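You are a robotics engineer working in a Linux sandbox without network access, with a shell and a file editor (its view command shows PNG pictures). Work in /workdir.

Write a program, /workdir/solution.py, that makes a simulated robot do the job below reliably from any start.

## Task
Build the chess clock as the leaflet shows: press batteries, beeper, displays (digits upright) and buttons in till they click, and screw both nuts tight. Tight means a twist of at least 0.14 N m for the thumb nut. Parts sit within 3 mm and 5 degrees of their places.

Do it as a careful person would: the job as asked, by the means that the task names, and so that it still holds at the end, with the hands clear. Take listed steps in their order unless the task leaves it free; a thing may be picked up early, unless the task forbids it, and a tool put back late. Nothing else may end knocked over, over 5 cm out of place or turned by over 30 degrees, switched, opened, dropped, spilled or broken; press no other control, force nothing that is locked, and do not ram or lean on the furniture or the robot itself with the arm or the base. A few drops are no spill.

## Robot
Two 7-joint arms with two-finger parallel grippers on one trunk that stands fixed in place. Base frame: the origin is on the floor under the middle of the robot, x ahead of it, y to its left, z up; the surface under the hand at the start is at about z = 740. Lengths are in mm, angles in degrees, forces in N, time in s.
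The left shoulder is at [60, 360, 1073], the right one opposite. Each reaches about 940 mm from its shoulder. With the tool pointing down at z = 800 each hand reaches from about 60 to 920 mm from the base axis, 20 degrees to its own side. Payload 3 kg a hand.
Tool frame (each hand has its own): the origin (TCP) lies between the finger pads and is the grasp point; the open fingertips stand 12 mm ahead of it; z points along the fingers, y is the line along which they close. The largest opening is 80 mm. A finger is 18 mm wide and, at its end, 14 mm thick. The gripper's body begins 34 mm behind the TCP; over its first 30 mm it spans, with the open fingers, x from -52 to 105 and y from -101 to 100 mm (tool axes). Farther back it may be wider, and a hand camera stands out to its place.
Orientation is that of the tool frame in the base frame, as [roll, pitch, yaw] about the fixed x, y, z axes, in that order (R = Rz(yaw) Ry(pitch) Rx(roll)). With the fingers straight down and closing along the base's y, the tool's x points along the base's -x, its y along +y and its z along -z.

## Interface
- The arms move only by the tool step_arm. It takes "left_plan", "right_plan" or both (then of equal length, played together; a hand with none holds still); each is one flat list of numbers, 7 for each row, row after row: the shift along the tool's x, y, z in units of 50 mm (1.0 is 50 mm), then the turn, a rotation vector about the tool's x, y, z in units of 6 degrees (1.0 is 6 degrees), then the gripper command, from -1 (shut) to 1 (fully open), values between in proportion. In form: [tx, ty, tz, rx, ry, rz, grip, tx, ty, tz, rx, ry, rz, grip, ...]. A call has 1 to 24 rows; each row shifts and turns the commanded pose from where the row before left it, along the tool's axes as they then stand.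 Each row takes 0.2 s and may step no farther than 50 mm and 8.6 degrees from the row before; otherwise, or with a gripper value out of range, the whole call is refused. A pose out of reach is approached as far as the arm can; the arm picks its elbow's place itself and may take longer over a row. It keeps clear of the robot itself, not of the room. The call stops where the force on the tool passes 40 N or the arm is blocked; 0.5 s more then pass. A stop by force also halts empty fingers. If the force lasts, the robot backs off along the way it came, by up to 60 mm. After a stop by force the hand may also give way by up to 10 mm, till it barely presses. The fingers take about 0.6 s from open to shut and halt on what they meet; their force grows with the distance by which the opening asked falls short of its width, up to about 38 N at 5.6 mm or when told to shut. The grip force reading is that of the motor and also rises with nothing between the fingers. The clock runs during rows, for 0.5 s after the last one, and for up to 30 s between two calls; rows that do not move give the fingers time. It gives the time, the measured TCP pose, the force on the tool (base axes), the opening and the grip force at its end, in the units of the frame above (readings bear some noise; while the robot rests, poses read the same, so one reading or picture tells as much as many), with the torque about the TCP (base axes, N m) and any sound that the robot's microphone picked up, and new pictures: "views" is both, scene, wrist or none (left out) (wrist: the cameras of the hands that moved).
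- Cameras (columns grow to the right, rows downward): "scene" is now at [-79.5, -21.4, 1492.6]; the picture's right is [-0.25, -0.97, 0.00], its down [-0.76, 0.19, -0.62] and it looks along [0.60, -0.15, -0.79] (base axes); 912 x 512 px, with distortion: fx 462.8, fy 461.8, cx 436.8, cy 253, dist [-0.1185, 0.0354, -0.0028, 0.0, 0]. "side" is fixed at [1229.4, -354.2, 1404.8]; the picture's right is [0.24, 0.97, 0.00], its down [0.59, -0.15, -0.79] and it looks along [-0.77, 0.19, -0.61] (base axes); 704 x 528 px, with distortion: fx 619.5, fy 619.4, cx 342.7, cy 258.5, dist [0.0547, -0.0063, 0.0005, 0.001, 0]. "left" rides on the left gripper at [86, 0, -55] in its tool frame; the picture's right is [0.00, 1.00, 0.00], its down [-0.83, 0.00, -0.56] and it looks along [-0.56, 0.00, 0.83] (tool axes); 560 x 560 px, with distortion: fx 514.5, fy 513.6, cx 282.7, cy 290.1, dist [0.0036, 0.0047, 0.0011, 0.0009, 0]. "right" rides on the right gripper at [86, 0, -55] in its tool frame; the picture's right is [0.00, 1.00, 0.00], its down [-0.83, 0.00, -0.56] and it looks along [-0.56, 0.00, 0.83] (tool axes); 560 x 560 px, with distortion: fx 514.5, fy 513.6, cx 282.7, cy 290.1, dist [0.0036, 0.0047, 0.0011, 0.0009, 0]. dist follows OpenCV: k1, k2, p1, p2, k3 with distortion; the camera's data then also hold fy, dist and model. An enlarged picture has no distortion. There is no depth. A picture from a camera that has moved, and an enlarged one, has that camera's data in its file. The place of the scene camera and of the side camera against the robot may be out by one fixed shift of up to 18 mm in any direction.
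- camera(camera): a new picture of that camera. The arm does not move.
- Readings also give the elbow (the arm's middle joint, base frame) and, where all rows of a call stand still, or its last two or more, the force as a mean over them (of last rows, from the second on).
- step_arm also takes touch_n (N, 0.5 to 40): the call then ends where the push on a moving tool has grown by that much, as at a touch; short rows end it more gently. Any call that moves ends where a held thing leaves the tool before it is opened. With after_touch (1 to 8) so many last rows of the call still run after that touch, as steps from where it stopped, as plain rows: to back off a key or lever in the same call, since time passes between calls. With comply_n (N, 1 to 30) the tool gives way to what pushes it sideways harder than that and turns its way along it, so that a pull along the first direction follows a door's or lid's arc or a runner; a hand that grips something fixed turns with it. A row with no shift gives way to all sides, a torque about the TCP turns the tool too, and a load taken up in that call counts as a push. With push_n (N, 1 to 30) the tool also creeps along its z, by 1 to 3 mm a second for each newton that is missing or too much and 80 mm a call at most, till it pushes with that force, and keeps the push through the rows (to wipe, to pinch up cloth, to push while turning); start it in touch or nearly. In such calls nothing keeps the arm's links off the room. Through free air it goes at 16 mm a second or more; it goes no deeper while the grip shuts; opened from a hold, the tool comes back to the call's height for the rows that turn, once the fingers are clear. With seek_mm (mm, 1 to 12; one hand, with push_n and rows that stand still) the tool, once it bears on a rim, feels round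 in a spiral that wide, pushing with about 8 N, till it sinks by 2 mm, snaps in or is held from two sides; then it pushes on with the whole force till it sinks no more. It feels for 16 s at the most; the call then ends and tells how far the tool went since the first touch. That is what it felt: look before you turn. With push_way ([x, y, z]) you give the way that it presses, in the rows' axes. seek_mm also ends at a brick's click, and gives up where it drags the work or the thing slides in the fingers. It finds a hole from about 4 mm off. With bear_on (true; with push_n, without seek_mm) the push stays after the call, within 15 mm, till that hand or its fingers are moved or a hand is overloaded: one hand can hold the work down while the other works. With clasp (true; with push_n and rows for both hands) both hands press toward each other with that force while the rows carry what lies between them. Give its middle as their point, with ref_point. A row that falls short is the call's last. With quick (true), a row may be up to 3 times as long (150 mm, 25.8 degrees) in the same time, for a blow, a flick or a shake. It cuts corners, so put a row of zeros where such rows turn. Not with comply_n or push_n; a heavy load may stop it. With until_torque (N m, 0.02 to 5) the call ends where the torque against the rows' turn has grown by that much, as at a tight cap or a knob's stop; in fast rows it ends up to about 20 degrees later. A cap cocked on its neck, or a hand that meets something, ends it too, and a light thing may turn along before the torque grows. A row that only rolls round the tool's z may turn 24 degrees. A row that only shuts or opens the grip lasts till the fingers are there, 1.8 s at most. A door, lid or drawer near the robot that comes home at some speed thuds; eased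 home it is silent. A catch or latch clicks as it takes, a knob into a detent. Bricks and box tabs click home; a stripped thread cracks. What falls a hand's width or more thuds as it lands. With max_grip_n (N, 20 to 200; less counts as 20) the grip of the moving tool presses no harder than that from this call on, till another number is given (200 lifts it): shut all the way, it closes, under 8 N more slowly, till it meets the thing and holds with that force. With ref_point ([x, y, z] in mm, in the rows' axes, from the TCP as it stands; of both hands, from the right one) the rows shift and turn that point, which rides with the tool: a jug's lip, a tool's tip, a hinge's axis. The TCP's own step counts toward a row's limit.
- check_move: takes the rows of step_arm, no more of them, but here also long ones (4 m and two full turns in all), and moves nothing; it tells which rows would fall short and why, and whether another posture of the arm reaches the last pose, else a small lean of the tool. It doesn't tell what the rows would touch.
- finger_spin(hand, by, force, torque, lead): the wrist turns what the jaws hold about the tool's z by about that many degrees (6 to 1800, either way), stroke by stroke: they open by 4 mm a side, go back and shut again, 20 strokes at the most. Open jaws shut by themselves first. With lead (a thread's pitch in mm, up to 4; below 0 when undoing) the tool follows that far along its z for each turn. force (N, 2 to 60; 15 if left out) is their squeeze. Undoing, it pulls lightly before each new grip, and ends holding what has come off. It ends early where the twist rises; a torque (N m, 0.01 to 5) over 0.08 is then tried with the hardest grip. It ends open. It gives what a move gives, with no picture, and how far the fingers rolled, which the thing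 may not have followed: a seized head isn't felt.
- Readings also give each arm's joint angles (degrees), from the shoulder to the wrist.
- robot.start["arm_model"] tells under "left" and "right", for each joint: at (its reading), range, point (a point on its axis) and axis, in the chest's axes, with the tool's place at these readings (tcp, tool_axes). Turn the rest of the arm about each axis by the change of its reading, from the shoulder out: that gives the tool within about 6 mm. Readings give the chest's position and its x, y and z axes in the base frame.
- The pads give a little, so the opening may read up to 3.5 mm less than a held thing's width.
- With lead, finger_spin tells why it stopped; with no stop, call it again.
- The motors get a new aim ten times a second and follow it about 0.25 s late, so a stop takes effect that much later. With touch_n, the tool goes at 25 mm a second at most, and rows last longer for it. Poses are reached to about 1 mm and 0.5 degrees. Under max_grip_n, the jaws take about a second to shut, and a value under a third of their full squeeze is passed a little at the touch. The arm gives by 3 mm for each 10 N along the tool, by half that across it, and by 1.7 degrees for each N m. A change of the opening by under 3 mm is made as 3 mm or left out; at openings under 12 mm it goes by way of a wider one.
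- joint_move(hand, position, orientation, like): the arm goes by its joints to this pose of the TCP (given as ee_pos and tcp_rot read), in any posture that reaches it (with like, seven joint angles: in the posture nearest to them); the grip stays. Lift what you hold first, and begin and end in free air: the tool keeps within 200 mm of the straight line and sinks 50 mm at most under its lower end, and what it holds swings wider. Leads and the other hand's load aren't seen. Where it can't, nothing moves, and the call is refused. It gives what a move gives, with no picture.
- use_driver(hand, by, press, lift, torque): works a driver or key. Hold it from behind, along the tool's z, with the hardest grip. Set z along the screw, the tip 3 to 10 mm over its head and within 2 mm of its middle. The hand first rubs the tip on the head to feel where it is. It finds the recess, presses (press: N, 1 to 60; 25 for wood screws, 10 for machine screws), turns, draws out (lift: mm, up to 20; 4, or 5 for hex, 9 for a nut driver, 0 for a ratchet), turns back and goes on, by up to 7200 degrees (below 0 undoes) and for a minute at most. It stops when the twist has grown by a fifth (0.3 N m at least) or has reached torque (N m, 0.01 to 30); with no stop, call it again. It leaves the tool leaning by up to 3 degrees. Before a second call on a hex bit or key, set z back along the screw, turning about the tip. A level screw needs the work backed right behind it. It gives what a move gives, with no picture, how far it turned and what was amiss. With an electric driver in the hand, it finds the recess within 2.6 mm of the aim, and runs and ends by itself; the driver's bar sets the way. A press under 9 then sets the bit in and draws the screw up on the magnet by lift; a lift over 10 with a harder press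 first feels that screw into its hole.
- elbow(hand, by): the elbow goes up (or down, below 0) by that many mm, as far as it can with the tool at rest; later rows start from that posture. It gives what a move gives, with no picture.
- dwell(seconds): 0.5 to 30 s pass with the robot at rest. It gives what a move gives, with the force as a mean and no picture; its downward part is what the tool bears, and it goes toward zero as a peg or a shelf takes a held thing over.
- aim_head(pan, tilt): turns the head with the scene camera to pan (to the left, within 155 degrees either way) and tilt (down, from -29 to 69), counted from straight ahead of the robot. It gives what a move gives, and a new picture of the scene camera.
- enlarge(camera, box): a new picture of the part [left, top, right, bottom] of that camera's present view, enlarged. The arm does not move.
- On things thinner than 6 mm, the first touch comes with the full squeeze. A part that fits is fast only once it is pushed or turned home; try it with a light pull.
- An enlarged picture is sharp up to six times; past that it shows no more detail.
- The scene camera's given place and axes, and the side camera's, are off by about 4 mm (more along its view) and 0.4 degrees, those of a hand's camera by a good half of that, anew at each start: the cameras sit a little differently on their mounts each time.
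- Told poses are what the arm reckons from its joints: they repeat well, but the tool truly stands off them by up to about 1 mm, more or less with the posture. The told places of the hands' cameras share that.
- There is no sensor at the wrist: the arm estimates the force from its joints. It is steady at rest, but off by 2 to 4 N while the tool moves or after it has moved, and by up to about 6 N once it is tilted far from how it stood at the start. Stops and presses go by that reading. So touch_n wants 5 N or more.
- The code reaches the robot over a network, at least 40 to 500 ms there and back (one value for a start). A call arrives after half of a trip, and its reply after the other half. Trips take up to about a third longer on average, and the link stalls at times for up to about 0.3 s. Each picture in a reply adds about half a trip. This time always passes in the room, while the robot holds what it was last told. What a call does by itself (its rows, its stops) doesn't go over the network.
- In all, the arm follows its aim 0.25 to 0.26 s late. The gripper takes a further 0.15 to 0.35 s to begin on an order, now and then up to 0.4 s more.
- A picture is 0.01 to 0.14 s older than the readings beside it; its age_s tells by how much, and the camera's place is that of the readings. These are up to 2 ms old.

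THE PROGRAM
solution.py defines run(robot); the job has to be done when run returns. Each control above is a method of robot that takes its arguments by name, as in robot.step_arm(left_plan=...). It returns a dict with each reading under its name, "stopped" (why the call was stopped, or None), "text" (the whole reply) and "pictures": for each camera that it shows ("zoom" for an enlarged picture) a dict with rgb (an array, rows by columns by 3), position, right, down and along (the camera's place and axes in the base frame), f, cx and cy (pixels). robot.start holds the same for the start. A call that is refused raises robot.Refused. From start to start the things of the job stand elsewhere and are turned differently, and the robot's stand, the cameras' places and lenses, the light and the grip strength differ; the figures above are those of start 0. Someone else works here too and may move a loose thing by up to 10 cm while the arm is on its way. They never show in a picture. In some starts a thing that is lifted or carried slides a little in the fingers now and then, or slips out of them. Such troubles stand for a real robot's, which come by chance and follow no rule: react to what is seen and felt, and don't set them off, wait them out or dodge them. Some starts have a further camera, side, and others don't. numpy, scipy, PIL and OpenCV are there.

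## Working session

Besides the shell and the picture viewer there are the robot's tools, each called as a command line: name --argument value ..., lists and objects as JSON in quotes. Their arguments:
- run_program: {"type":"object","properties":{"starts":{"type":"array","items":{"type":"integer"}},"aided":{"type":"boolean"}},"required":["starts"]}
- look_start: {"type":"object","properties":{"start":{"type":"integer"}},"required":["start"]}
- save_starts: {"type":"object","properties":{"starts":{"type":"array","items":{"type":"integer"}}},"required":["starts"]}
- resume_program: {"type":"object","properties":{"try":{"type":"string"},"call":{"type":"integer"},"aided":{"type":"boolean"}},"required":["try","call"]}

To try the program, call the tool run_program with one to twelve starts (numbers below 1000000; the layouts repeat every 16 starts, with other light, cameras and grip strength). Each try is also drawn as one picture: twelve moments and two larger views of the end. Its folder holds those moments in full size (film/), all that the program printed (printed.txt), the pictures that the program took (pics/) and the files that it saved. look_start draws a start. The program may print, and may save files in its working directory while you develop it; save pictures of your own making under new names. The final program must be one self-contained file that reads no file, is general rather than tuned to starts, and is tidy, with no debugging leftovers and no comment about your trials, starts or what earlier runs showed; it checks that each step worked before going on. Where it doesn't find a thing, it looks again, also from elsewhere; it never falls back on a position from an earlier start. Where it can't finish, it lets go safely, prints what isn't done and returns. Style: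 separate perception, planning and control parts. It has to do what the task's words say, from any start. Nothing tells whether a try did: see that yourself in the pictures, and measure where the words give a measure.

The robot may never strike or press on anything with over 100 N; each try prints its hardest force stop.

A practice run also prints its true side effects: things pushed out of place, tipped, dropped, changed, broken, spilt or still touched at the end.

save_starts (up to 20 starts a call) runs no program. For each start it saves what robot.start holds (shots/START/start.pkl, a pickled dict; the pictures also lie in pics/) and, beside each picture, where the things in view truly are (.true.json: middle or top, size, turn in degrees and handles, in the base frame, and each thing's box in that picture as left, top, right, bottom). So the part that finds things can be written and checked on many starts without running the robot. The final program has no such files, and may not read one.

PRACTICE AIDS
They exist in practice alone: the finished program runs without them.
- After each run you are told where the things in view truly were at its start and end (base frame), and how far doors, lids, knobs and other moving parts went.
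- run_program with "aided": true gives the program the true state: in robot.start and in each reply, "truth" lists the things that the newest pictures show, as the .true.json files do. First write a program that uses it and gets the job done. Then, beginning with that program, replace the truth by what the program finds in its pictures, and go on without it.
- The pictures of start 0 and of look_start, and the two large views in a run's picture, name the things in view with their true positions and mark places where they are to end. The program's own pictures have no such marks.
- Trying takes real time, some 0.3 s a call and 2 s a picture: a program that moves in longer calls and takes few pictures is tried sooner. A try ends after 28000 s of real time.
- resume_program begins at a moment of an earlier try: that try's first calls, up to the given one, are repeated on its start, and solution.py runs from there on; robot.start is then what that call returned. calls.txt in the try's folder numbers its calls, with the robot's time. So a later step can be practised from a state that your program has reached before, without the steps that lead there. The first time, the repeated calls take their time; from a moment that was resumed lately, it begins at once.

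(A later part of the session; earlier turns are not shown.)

```bash
cd /workdir && ls -la . src dev tmp && wc -l src/*.py && cat dev/mk.sh && cat src/00_head.py src/10_geometry.py src/20_shape.py
```

```text
.:
total 72
drwxr-xr-x  9 agent agent  4096 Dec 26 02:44 .
drwxr-xr-x 22 root  root   4096 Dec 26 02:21 ..
drwxr-xr-x  2 agent agent  4096 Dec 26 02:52 dev
drwxr-xr-x  2 agent agent  4096 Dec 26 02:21 pics
drwxr-xr-x 23 agent agent  4096 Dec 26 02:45 runs
drwxr-xr-x 18 agent agent  4096 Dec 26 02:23 shots
-rw-r--r--  1 agent agent 29046 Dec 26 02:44 solution.py
drwxr-xr-x  2 agent agent  4096 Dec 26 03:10 src
drwxr-xr-x  3 agent agent  4096 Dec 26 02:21 start0
drwxr-xr-x  2 agent agent  4096 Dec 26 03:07 tmp

dev:
total 48
drwxr-xr-x 2 agent agent 4096 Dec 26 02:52 .
drwxr-xr-x 9 agent agent 4096 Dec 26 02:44 ..
-rw-r--r-- 1 agent agent 2206 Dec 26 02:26 base.py
-rw-r--r-- 1 agent agent 2720 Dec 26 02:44 collect.py
-rw-r--r-- 1 agent agent  546 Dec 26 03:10 core.py
-rw-r--r-- 1 agent agent 3571 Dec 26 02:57 data.py
-rw-r--r-- 1 agent agent 5648 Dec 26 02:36 measure.py
-rwxr-xr-x 1 agent agent  111 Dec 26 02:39 mk.sh
-rw-r--r-- 1 agent agent 2542 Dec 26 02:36 models0.py
-rw-r--r-- 1 agent agent  745 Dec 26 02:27 mont.py
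-rw-r--r-- 1 agent agent  899 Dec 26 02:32 rect.py

src:
total 96
drwxr-xr-x 2 agent agent  4096 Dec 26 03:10 .
drwxr-xr-x 9 agent agent  4096 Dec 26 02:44 ..
-rw-r--r-- 1 agent agent   369 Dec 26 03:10 00_head.py
-rw-r--r-- 1 agent agent  3153 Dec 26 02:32 10_geometry.py
-rw-r--r-- 1 agent agent  9711 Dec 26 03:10 20_shape.py
-rw-r--r-- 1 agent agent  5900 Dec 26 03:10 25_parts.py
-rw-r--r-- 1 agent agent  1957 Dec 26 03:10 26_kinds.py
-rw-r--r-- 1 agent agent  1030 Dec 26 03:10 27_slots.py
-rw-r--r-- 1 agent agent  4100 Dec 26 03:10 28_palette.py
-rw-r--r-- 1 agent agent 10251 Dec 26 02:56 30_view.py
-rw-r--r-- 1 agent agent  8020 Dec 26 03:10 32_search.py
-rw-r--r-- 1 agent agent  2035 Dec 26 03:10 34_calibrate.py
-rw-r--r-- 1 agent agent  6353 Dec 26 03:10 36_world.py
-rw-r--r-- 1 agent agent  4082 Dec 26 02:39 50_kin.py
-rw-r--r-- 1 agent agent  5960 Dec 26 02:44 60_control.py

tmp:
total 50448
drwxr-xr-x 2 agent agent    4096 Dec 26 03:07 .
drwxr-xr-x 9 agent agent    4096 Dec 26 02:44 ..
-rw-r--r-- 1 agent agent 2256295 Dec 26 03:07 a.png
-rw-r--r-- 1 agent agent 3456248 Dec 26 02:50 b.png
-rw-r--r-- 1 agent agent     603 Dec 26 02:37 c1.py
-rw-r--r-- 1 agent agent    5714 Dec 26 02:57 cal.pkl
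-rw-r--r-- 1 agent agent    4055 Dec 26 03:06 f16.pkl
-rw-r--r-- 1 agent agent    3988 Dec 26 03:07 f18.pkl
-rw-r--r-- 1 agent agent    4103 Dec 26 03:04 f19.pkl
-rw-r--r-- 1 agent agent    4047 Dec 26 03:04 f23.pkl
-rw-r--r-- 1 agent agent    4055 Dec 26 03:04 f24.pkl
-rw-r--r-- 1 agent agent    4087 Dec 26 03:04 f25.pkl
-rw-r--r-- 1 agent agent    4023 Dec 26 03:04 f26.pkl
-rw-r--r-- 1 agent agent    3875 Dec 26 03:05 f27.pkl
-rw-r--r-- 1 agent agent    4079 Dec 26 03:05 f28.pkl
-rw-r--r-- 1 agent agent    4063 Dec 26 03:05 f29.pkl
-rw-r--r-- 1 agent agent    4079 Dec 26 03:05 f30.pkl
-rw-r--r-- 1 agent agent 2319797 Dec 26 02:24 m0.png
-rw-r--r-- 1 agent agent 2739584 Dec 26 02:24 m1.png
-rw-r--r-- 1 agent agent     347 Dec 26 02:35 m1.py
-rw-r--r-- 1 agent agent 2614272 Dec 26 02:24 m2.png
-rw-r--r-- 1 agent agent     926 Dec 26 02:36 m2.py
-rw-r--r-- 1 agent agent 2640717 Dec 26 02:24 m3.png
-rw-r--r-- 1 agent agent 2825681 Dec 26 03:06 pix.pkl
-rw-r--r-- 1 agent agent     511 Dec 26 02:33 r.py
-rw-r--r-- 1 agent agent 2767351 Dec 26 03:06 s16.png
-rw-r--r-- 1 agent agent 3478422 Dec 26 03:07 s18.png
-rw-r--r-- 1 agent agent 3348651 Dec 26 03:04 s19.png
-rw-r--r-- 1 agent agent 2780980 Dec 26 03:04 s23.png
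-rw-r--r-- 1 agent agent 2558049 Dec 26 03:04 s24.png
-rw-r--r-- 1 agent agent 2625757 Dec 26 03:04 s25.png
-rw-r--r-- 1 agent agent 3198326 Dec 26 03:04 s26.png
-rw-r--r-- 1 agent agent 2980639 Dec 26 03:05 s27.png
-rw-r--r-- 1 agent agent 3109784 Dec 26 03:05 s28.png
-rw-r--r-- 1 agent agent 3053364 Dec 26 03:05 s29.png
-rw-r--r-- 1 agent agent 2731861 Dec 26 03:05 s30.png
-rw-r--r-- 1 agent agent    1512 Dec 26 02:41 t.py
-rw-r--r-- 1 agent agent     663 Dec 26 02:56 t1.py
-rw-r--r-- 1 agent agent    1559 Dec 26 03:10 t10.py
-rw-r--r-- 1 agent agent    2269 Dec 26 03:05 t11.py
-rw-r--r-- 1 agent agent    1767 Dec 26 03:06 t12.py
-rw-r--r-- 1 agent agent     546 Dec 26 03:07 t13.py
-rw-r--r-- 1 agent agent     695 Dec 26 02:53 t2.py
-rw-r--r-- 1 agent agent    1176 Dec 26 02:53 t3.py
-rw-r--r-- 1 agent agent     759 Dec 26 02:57 t4.py
-rw-r--r-- 1 agent agent    1555 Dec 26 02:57 t5.py
-rw-r--r-- 1 agent agent    1017 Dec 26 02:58 t6.py
-rw-r--r-- 1 agent agent     984 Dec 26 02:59 t7.py
-rw-r--r-- 1 agent agent     722 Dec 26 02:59 t8.py
-rw-r--r-- 1 agent agent    1007 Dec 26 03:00 t9.py
-rw-r--r-- 1 agent agent     604 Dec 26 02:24 truth.py
   15 src/00_head.py
  105 src/10_geometry.py
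  182 src/20_shape.py
  171 src/25_parts.py
   40 src/26_kinds.py
   23 src/27_slots.py
   75 src/28_palette.py
  207 src/30_view.py
  163 src/32_search.py
   39 src/34_calibrate.py
  141 src/36_world.py
   81 src/50_kin.py
  148 src/60_control.py
 1390 total
#!/bin/bash
# usage: mk.sh extra.py  -> solution.py = src + extra
cd /workdir; cat src/*.py "$@" > solution.py
"""Builds the chess clock of the leaflet with a two-armed robot.

Lengths are in mm, angles in degrees, forces in N.  The file has five parts: geometry,
shapes (what the parts look like), perception, planning and control; the job itself is
at the end.
"""

import functools
import itertools

import cv2
import numpy as np
from scipy.spatial.transform import Rotation


# ======================================================================================
# Geometry
# ======================================================================================

X_AXIS, Y_AXIS, Z_AXIS = np.eye(3)


def unit(v):
    v = np.asarray(v, float)
    return v / np.maximum(np.linalg.norm(v, axis=-1, keepdims=True), 1e-9)


def turn(rotvec):
    """Rotation matrix of a rotation vector in degrees."""
    return Rotation.from_rotvec(np.asarray(rotvec, float), degrees=True).as_matrix()


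def turn_of(rot):
    """Rotation vector, in degrees, of a rotation matrix."""
    return Rotation.from_matrix(rot).as_rotvec(degrees=True)


def angle_between(a, b):
    return float(np.degrees(np.arccos(np.clip(unit(a) @ unit(b), -1.0, 1.0))))


def wrap(angle, period=360.0):
    return (angle + period / 2) % period - period / 2


def heading(v):
    return float(np.degrees(np.arctan2(v[1], v[0])))


def level(angle):
    """Horizontal unit vector with the given heading."""
    return np.array([np.cos(np.radians(angle)), np.sin(np.radians(angle)), 0.0])


def shortest_turn(a, b):
    """The smallest rotation that takes direction a to direction b."""
    axis = np.cross(unit(a), unit(b))
    if np.linalg.norm(axis) < 1e-9:
        axis = np.cross(a, X_AXIS if abs(unit(a)[0]) < 0.9 else Y_AXIS)
    return turn(unit(axis) * angle_between(a, b))


class Pose:
    """A rigid transform: position p and rotation matrix R."""

    def __init__(self, p=(0, 0, 0), rot=None):
        self.p = np.array(p, float)
        self.R = np.eye(3) if rot is None else np.array(rot, float)

    def __matmul__(self, other):
        return Pose(self.R @ other.p + self.p, self.R @ other.R)

    def __call__(self, points):
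        return np.asarray(points, float) @ self.R.T + self.p

    def __repr__(self):
        return f"at {np.round(self.p, 1)}, turned {self.yaw:.1f}, tilted {self.tilt:.1f}"

    def inverse(self):
        return Pose(-self.R.T @ self.p, self.R.T)

    def shifted(self, shift):
        return Pose(self.p + np.asarray(shift, float), self.R)

    def lifted(self, height):
        return self.shifted([0, 0, height])

    def advanced(self, distance):
        """Shifted along its own z."""
        return self.shifted(self.R[:, 2] * distance)

    def nudged(self, step):
        """Shifted by step[:3] and turned about its own origin by step[3:] (outer axes)."""
        return Pose(self.p + step[:3], turn(step[3:]) @ self.R)

    def offset_from(self, other):
        """The step for which other.nudged(step) is this pose."""
        return np.r_[self.p - other.p, turn_of(self.R @ other.R.T)]

    def towards(self, other, share):
        return self.nudged(other.offset_from(self) * share)

    @property
    def yaw(self):
        return heading(self.R[:, 0])

    @property
    def tilt(self):
        return angle_between(self.R[:, 2], Z_AXIS)


def flat_pose(p, yaw):
    return Pose(p, turn([0, 0, yaw]))


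def tool_axes(yaw, lean=0.0):
    """Fingers down. At yaw 0 the hand camera is nearest the robot; lean raises the camera."""
    return turn([0, 0, yaw]) @ np.diag([-1.0, 1.0, -1.0]) @ turn([0, lean, 0])


# ======================================================================================
# Shapes: the edges, the bulk and the colours of every part, each in its own frame
# ======================================================================================


class Shape:
    """Sampled edges to match against pictures, and coloured boxes and upright rods as bulk."""

    def __init__(self, colour, spacing):
        self.colour, self.spacing = colour, spacing
        self.points, self.tangents = np.zeros((0, 3)), np.zeros((0, 3))
        self.curve_of = np.zeros(0, int)
        self.flanks = []                    # x, y, (radius, z), (radius, z)
        self.boxes = np.zeros((0, 2, 3))    # lowest and highest corner
        self.rods = np.zeros((0, 5))        # x, y, radius, lowest z, highest z
        self.box_colours, self.rod_colours = [], []
        self.marks = []                     # a dark and a light point, to tell its ends apart

    def _curve(self, points, tangents):
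        number = self.curve_of.max(initial=-1) + 1
        self.points = np.vstack([self.points, points])
        self.tangents = np.vstack([self.tangents, tangents])
        self.curve_of = np.r_[self.curve_of, np.full(len(points), number)]

    def _shares(self, length):
        count = max(2, int(round(length / self.spacing)))
        return (np.arange(count) + 1.0) / (count + 1)

    def line(self, a, b):
        a, b = np.array(a, float), np.array(b, float)
        shares = self._shares(np.linalg.norm(b - a))
        self._curve(a + shares[:, None] * (b - a), np.tile(unit(b - a), (len(shares), 1)))

    def rect(self, x, y, length, width, z, corner=0.0):
        dx, dy = length / 2, width / 2
        for side in (-1, 1):
            self.line([x - dx + corner, y + side * dy, z], [x + dx - corner, y + side * dy, z])
            self.line([x + side * dx, y - dy + corner, z], [x + side * dx, y + dy - corner, z])

    def ring(self, x, y, radius, z):
        count = max(12, int(2 * np.pi * radius / self.spacing))
        angles = np.arange(count) * 2 * np.pi / count
        cos, sin, zero = np.cos(angles), np.sin(angles), np.zeros(count)
        self._curve(np.c_[x + radius * cos, y + radius * sin, zero + z], np.c_[-sin, cos, zero])

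    def uprights(self, x, y, length, width, low, high):
        for sx, sy in itertools.product((-0.5, 0.5), repeat=2):
            self.line([x + sx * length, y + sy * width, low], [x + sx * length, y + sy * width, high])

    def box(self, x, y, length, width, low, high, colour=None):
        corners = [[x - length / 2, y - width / 2, low], [x + length / 2, y + width / 2, high]]
        self.boxes = np.concatenate([self.boxes, [corners]])
        self.box_colours.append(colour or self.colour)

    def rod(self, x, y, radius, low, high, colour=None):
        self.rods = np.vstack([self.rods, [x, y, radius, low, high]])
        self.rod_colours.append(colour or self.colour)

    def block(self, x, y, length, width, low, high, colour=None):
        """A box with its top and upright edges."""
        self.box(x, y, length, width, low, high, colour)
        self.rect(x, y, length, width, high)
        self.uprights(x, y, length, width, low, high)

    def patch(self, x, y, length, width, z, colour):
        """A rectangle of another colour on a top face."""
        self.box(x, y, length, width, z - 0.05, z + 0.05, colour)
        self.rect(x, y, length, width, z)

    def spot(self, x, y, radius, z, colour):
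        """A circle of another colour, or the mouth of a hole, on a top or bottom face."""
        self.rod(x, y, radius, z - 0.05, z + 0.05, colour)
        self.ring(x, y, radius, z)

    def lathe(self, x, y, profile, rims, colour=None):
        """A solid of revolution from (radius, z) corners, z rising; rims are those that show."""
        for index in rims:
            self.ring(x, y, *profile[index])
        for (r0, z0), (r1, z1) in zip(profile, profile[1:]):
            if z1 > z0:
                self.rod(x, y, min(r0, r1), z0, z1, colour)
            if z1 - z0 > 1.5:
                self.flanks.append((x, y, (r0, z0), (r1, z1)))

    def include(self, other, pose):
        """Adds another shape at a pose that is square to this one's axes, or nearly so."""
        for number in np.unique(other.curve_of):
            self._curve(pose(other.points[other.curve_of == number]),
                        other.tangents[other.curve_of == number] @ pose.R.T)
        boxes = list(zip(other.boxes, other.box_colours))
        for (x, y, radius, low, high), colour in zip(other.rods, other.rod_colours):
            if pose.tilt < 10:
                self.rod(*pose([x, y, 0])[:2], radius, low + pose.p[2], high + pose.p[2], colour)
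            else:
                boxes.append((np.array([[x, y, low], [x, y, high]]) + np.outer([-0.8, 0.8], [radius, radius, 0]), colour))
        for corners, colour in boxes:
            middle, size = pose(corners.mean(0)), np.abs(pose.R.round()) @ (corners[1] - corners[0])
            self.box(*middle[:2], *size[:2], middle[2] - size[2] / 2, middle[2] + size[2] / 2, colour)
        if pose.tilt < 10:
            self.flanks += [(*pose([x, y, 0])[:2], (r0, z0 + pose.p[2]), (r1, z1 + pose.p[2]))
                            for x, y, (r0, z0), (r1, z1) in other.flanks]

    def probes(self):
        """Points on the edges and corners, for measuring gaps."""
        corners = [list(itertools.product(*box.T)) for box in self.boxes]
        rims = [[x, y, z] + radius * level(angle) for x, y, radius, *heights in self.rods
                for z in heights for angle in range(0, 360, 45)]
        return np.vstack([self.points[::2], *corners, *rims])

    def bounds(self):
        """The lowest and highest corner of a box round the whole shape."""
        x, y, radius, low, high = self.rods.T
        corners = np.vstack([*self.boxes, np.c_[x - radius, y - radius, low],
                             np.c_[x + radius, y + radius, high]])
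        return corners.min(0), corners.max(0)

    @property
    def corners(self):
        return np.array(list(itertools.product(*zip(*self.bounds))))

    def edges(self, eye):
        """Points, tangents and curve numbers of all edges, with the flanks' outlines from eye."""
        points, tangents, curves = [self.points], [self.tangents], [self.curve_of]
        number = self.curve_of.max(initial=-1)
        for x, y, (r0, z0), (r1, z1) in self.flanks:
            sight = eye - [x, y, z0]
            slope = (r1 - r0) / (z1 - z0)
            cosine = (r0 + slope * sight[2]) / max(np.hypot(sight[0], sight[1]), 1e-6)
            shares = self._shares(z1 - z0)[:, None]
            for side in (-1, 1):
                number += 1
                if abs(cosine) < 0.9:
                    out = level(heading(sight) + side * np.degrees(np.arccos(cosine)))
                    a, b = [x, y, z0] + r0 * out, [x, y, z1] + r1 * out
                    points.append(a + shares * (b - a))
                    tangents.append(np.tile(unit(b - a), (len(shares), 1)))
                    curves.append(np.full(len(shares), number))
        return np.vstack(points), np.vstack(tangents), np.concatenate(curves)

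    def entries(self, eye, rays, skin=0.0):
        """For each ray and each solid, less its skin, how far along the ray it begins."""
        rays = np.where(np.abs(rays) < 1e-9, 1e-9, rays)
        low, high = self.boxes[:, 0] + skin - eye, self.boxes[:, 1] - skin - eye
        enter, leave = 0.0, np.where((low < high).all(1), np.inf, -np.inf)
        for axis in range(3):
            near, far = low[:, axis] / rays[:, axis, None], high[:, axis] / rays[:, axis, None]
            enter, leave = np.maximum(enter, np.minimum(near, far)), np.minimum(leave, np.maximum(near, far))
        boxes = np.where(enter < leave, enter, np.inf)
        start = eye[:2] - self.rods[:, :2]
        a = (rays[:, :2] ** 2).sum(1)[:, None]
        b = rays[:, :2] @ start.T
        square = b * b - a * ((start ** 2).sum(1) - (self.rods[:, 2] - skin) ** 2)
        root = np.sqrt(np.maximum(square, 0))
        low, high = self.rods[:, 3] + skin - eye[2], self.rods[:, 4] - skin - eye[2]
        near, far = low / rays[:, 2:], high / rays[:, 2:]
        enter = np.maximum(np.maximum((-b - root) / a, np.minimum(near, far)), 0)
        leave = np.minimum((-b + root) / a, np.maximum(near, far))
        return np.hstack([boxes, np.where((enter < leave) & (low < high), enter, np.inf)])

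    def hides(self, eye, points, skin=0.12):
        """Which points lie behind the bulk as seen from eye."""
        return (self.entries(eye, points - eye, skin) < 1).any(1)

    def colours_along(self, eye, rays):
        """The name of the colour that each ray meets; an empty one where it passes by."""
        entries = self.entries(eye, rays)
        names = np.array(self.box_colours + self.rod_colours)
        return np.where(np.isfinite(entries).any(1), names[entries.argmin(1)], "")

    def distance(self, points):
        """How far each point is from the bulk; below zero inside it."""
        middle, half = self.boxes.mean(1), (self.boxes[:, 1] - self.boxes[:, 0]) / 2
        beyond = np.abs(points[:, None] - middle) - half
        boxes = np.linalg.norm(np.maximum(beyond, 0), axis=2) + np.minimum(beyond.max(2), 0)
        radial = np.linalg.norm(points[:, None, :2] - self.rods[:, :2], axis=2) - self.rods[:, 2]
        axial = np.maximum(self.rods[:, 3] - points[:, 2:], points[:, 2:] - self.rods[:, 4])
        rods = np.hypot(np.maximum(radial, 0), np.maximum(axial, 0)) + np.minimum(np.maximum(radial, axial), 0)
        return np.hstack([boxes, rods]).min(1)
```

```bash
cd /workdir && cat src/25_parts.py src/26_kinds.py src/27_slots.py
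```

```text
def case_shape():
    """Origin under the middle; x to the clock's right, y to its back."""
    shape = Shape("red", 2.5)
    shape.box(0, 0, 170, 100, 0, 6)
    shape.rect(0, 0, 170, 100, 26)
    shape.rect(0, 0, 164.2, 94.2, 26)
    shape.uprights(0, 0, 170, 100, 2, 26)
    shape.ring(0, -14, 9.8, 9.2)
    shape.ring(0, -14, 8.3, 9.2)
    for side in (-1, 1):
        shape.box(0, side * 48.5, 170, 3, 0, 26)
        shape.box(side * 83.5, 0, 3, 100, 0, 26)
        shape.lathe(side * 73, -32, [(5, 6), (5, 23)], [1])
        shape.lathe(side * 73, -32, [(2.5, 23), (2.5, 47.5), (1.5, 49)], [], "any")
        shape.block(side * 54, 34, 5.8, 9.6, 6, 24)
        shape.box(0, 34 + side * 8.1, 11.8, 4.3, 6, 27.8)
        for x in (20, 73):
            shape.block(side * x, 12, 5.7, 5.7, 6, 23)
        for x in (13.7, 66.3):
            shape.block(side * x, -14, 1.6, 10, 6, 20, "any")
        for x in (23, 57):
            shape.box(side * x, -14, 5.7, 20, 6, 7, "black")
            for y in (-23.2, -4.8):
                shape.block(side * x, y, 5.7, 2.8, 6, 15.6, "black")
        for y in (25.9, 42.1):
            shape.block(side * 4.2, y, 3.4, 4.3, 27.8, 34)
    return shape


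def cover_shape():
    shape = Shape("red", 2.5)
    shape.block(0, 0, 170, 100, 0, 15)
    shape.box(0, 34, 128, 24, 15, 28)
    shape.box(0, 34, 140, 12, 15, 28)
    for z in (15, 28):
        shape.rect(0, 34, 140, 23.8, z, 7)
    for side, colour in ((-1, "white"), (1, "black")):
        shape.patch(side * 42, -2, 60.4, 26.4, 15, "other")
        shape.patch(side * 30, 34, 14, 14, 28, colour)
        shape.spot(side * 50, 34, 4.6, 28, "other")
        for x, radius in ((13, 7.45), (39, 7.45), (73, 3)):
            shape.spot(side * x, -32, radius, 15, "other")
    return shape


def board_shape():
    shape = Shape("green", 2.0)
    shape.box(0, 0, 160, 60, 0, 2)
    shape.rect(0, 0, 160, 60, 2, 3)
    shape.block(0, 12, 16, 24, 2, 14, "black")
    for side in (-1, 1):
        shape.spot(side * 73, -18, 3, 2, "other")
        shape.patch(side * 42, 12, 44, 6, 2, "brass")
        for x in (13, 39):
            shape.lathe(side * x, -18, [(2.3, 2), (2.3, 8), (1.6, 9)], [2], "any")
        for end in (-1, 1):
            shape.block(side * 42 + end * 30.3, 12, 2, 28.6, 2, 5, "black")
            for y in (-1.3, 25.3):
                shape.block(side * 42 + end * 20.3, y, 18, 2, 2, 5, "black")
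    return shape


def display_shape():
    """Its marks lie on strokes of "5:00" where the face would be blank if it were upside down."""
    shape = Shape("glass", 1.5)
    shape.block(0, 0, 57.8, 23.8, 0, 14, "black")
    shape.patch(0, 0, 55.2, 21.2, 14, "glass")
    shape.box(0, 0, 40, 15, 14, 14.1, "any")
    for x, y in ((6.6, 1.8), (17.6, 2.0), (10.8, -3.0), (-14.0, 1.2)):
        shape.marks.append(([x, y, 14.2], [-x, -y, 14.2]))
    return shape


def battery_shape():
    shape = Shape("orange", 1.2)
    shape.lathe(0, 0, [(7.25, -21.5), (7.25, 21.5)], [0, 1])
    shape.lathe(0, 0, [(7.2, -25), (7.2, -21.5)], [0], "any")
    shape.lathe(0, 0, [(7.2, 21.5), (7.2, 25)], [1], "any")
    return shape


def beeper_shape():
    shape = Shape("black", 1.0)
    shape.lathe(0, 0, [(8, 0), (8, 14.3), (7.4, 15)], [0, 1, 2])
    shape.spot(0, 0, 1.6, 15, "any")
    return shape


def button_shape():
    """The hole is at the lower end."""
    shape = Shape("cream", 0.8)
    shape.lathe(0, 0, [(6.1, 0), (6.5, 0.4), (6.5, 20.2), (5.3, 22)], [0, 2, 3])
    shape.spot(0, 0, 3.45, 0, "any")
    for angle in range(0, 360, 60):
        shape.marks.append((level(angle) - 0.2 * Z_AXIS, 4.8 * level(angle) - 0.2 * Z_AXIS))
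    return shape


def nut_shape():
    shape = Shape("brass", 1.0)
    shape.lathe(0, 0, [(5.8, 0), (5.8, 4), (9.85, 4), (9.85, 14)], [0, 2, 3])
    for z in (0, 14):
        shape.spot(0, 0, 2.8, z, "any")
    return shape


def plunger_shape(colour):
    shape = Shape(colour, 1.0)
    shape.lathe(0, 0, [(4, 0), (4, 25)], [], "any")
    shape.lathe(0, 0, [(11, 25), (11, 35), (9, 37)], [0, 1, 2])
    return shape


def rocker_shape():
    """Origin in the middle of the axle, which runs along y."""
    shape = Shape("white", 2.0)
    shape.block(0, 0, 119.6, 9.5, -5, 5)
    shape.box(0, 0, 3, 20, -1.5, 1.5, "any")
    return shape


def square_tray_shape():
    shape = Shape("wood", 4.0)
    shape.block(0, 0, 220, 210, 0, 8)
    for x in (-57, 57):
        shape.block(x, 63, 7.5, 48, 8, 17)
    for x in (-58, 39):
        shape.block(x, 1, 40, 14, 8, 12)
    for x, y in itertools.product((-68, 9), (-39.3, -58)):
        shape.block(x, y, 30, 3, 8, 12)
    return shape


def long_tray_shape():
    shape = Shape("wood", 4.0)
    shape.block(0, 0, 270, 150, 0, 8)
    for x in (-100, -20):
        shape.block(x, 38, 6, 20, 8, 15)
    for x in (53, 108):
        shape.lathe(x, 38, [(8, 8), (8, 18)], [1])
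        shape.spot(x, 38, 4.5, 18, "any")
    return shape


def leaflet_shape():
    """The printed plate, with its origin at the middle of its foot."""
    shape = Shape("white", 8.0)
    shape.box(0, 151, 423, 302, -3, 0)
    shape.rect(0, 151, 423, 302, 0)
    shape.box(0, 150, 380, 250, 0, 0.1, "any")
    return shape


@functools.cache
def hand_shape(opening):
    """The gripper and the wrist in the tool frame."""
    shape = Shape("black", 2.5)
    for side in (-1, 1):
        for width, inner, outer, low, high in ((18, 0, 14, -6, 12), (20, 5, 20, -15, -6), (22, 7, 25, -34, -15)):
            shape.block(0, side * (opening + inner + outer) / 2, width, outer - inner, low, high)
    shape.spacing = 10.0
    shape.block(0, 0, 46, 202, -44, -34)
    shape.block(0, 0, 62, 202, -112, -44)
    shape.block(-40, 0, 24, 40, -86, -45)
    shape.block(93, 0, 32, 30, -88, -52)
    shape.block(55, 0, 60, 12, -102, -70)
    shape.block(0, 0, 96, 184, -150, -112)
    shape.lathe(0, 0, [(65, -270), (65, -150)], [0, 1])
    return shape


TABLE_Z = 740.0
TRAY_HEIGHT = 8.0


class Kind:
    """A sort of thing: its shape, how many there are, and how it comes to rest."""

    def __init__(self, name, shape, count=1, rests=None, round_=False, sway=0.2):
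        self.name, self.shape, self.count = name, shape, count
        self.round = round_                 # the same at every turn about its z
        self.sway = sway                    # how far it may be tilted on a tray's ridges
        self.rests = rests or [Pose()]      # on a level surface at z = 0; the first is the usual
        low, high = shape.bounds
        self.middle, self.span = (low + high) / 2, float(np.linalg.norm(high - low))


def on_side(height, tip=90.0):
    """A round thing that lies with its origin at that height."""
    return Pose([0, 0, height], turn([0, tip, 0]))


CASE = Kind("case", case_shape())
COVER = Kind("cover", cover_shape(), sway=1.0)
BOARD = Kind("board", board_shape(), sway=8.0)
ROCKER = Kind("rocker bar", rocker_shape(), rests=[Pose([0, 0, 12]), Pose([0, 0, 5])], sway=0.5)
DISPLAY = Kind("display", display_shape(), 2, sway=8.0)
BATTERY = Kind("battery", battery_shape(), 2, [on_side(7.25)], True, 6.0)
NUT = Kind("nut", nut_shape(), 2, [Pose(), on_side(9.85), on_side(14, 180)], True)
BUTTON = Kind("button", button_shape(), 4, [on_side(6.5), Pose(), on_side(22, 180)], True, 1.0)
WHITE_PLUNGER = Kind("white plunger", plunger_shape("white"), 1, [Pose(), on_side(3.8, 74), on_side(37, 180)], True)
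BLACK_PLUNGER = Kind("black plunger", plunger_shape("black"), 1, WHITE_PLUNGER.rests, True)
BEEPER = Kind("beeper", beeper_shape(), 1, [Pose(), on_side(8)], True)
SQUARE_TRAY = Kind("square tray", square_tray_shape())
LONG_TRAY = Kind("long tray", long_tray_shape())
LEAFLET = Kind("leaflet", leaflet_shape(), rests=[Pose([0, 0, 3], turn([60, 0, 0]))])

TRAYS = [SQUARE_TRAY, LONG_TRAY]
PARTS = [COVER, BOARD, ROCKER, DISPLAY, BATTERY, NUT, WHITE_PLUNGER, BUTTON, BLACK_PLUNGER, BEEPER]


class Slot:
    """A part's place in the case's frame, and the part whose features hold it there."""

    def __init__(self, name, kind, place, base, rot=None):
        self.name, self.kind, self.base = name, kind, base
        self.pose = Pose(place, rot)


SIDES = (("left", -1), ("right", 1))
SLOTS = [
    Slot("beeper", BEEPER, [0, -14, 6], CASE),
    *(Slot(f"{name} battery", BATTERY, [side * 40, -14, 14], CASE, turn([0, 90, 0])) for name, side in SIDES),
    Slot("board", BOARD, [0, -14, 23], CASE),
    *(Slot(f"{name} display", DISPLAY, [side * 42, -2, 25], BOARD) for name, side in SIDES),
    *(Slot(f"button {number}", BUTTON, [x, -32, 25], BOARD) for number, x in enumerate((-39, -13, 13, 39), 1)),
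    Slot("rocker bar", ROCKER, [0, 34, 29.8], CASE),
    Slot("cover", COVER, [0, 0, 26], BOARD),
    *(Slot(f"{name} nut", NUT, [side * 73, -32, 41], COVER) for name, side in SIDES),
    Slot("white plunger", WHITE_PLUNGER, [-50, 34, 35], COVER),
    Slot("black plunger", BLACK_PLUNGER, [50, 34, 35], COVER),
]
```

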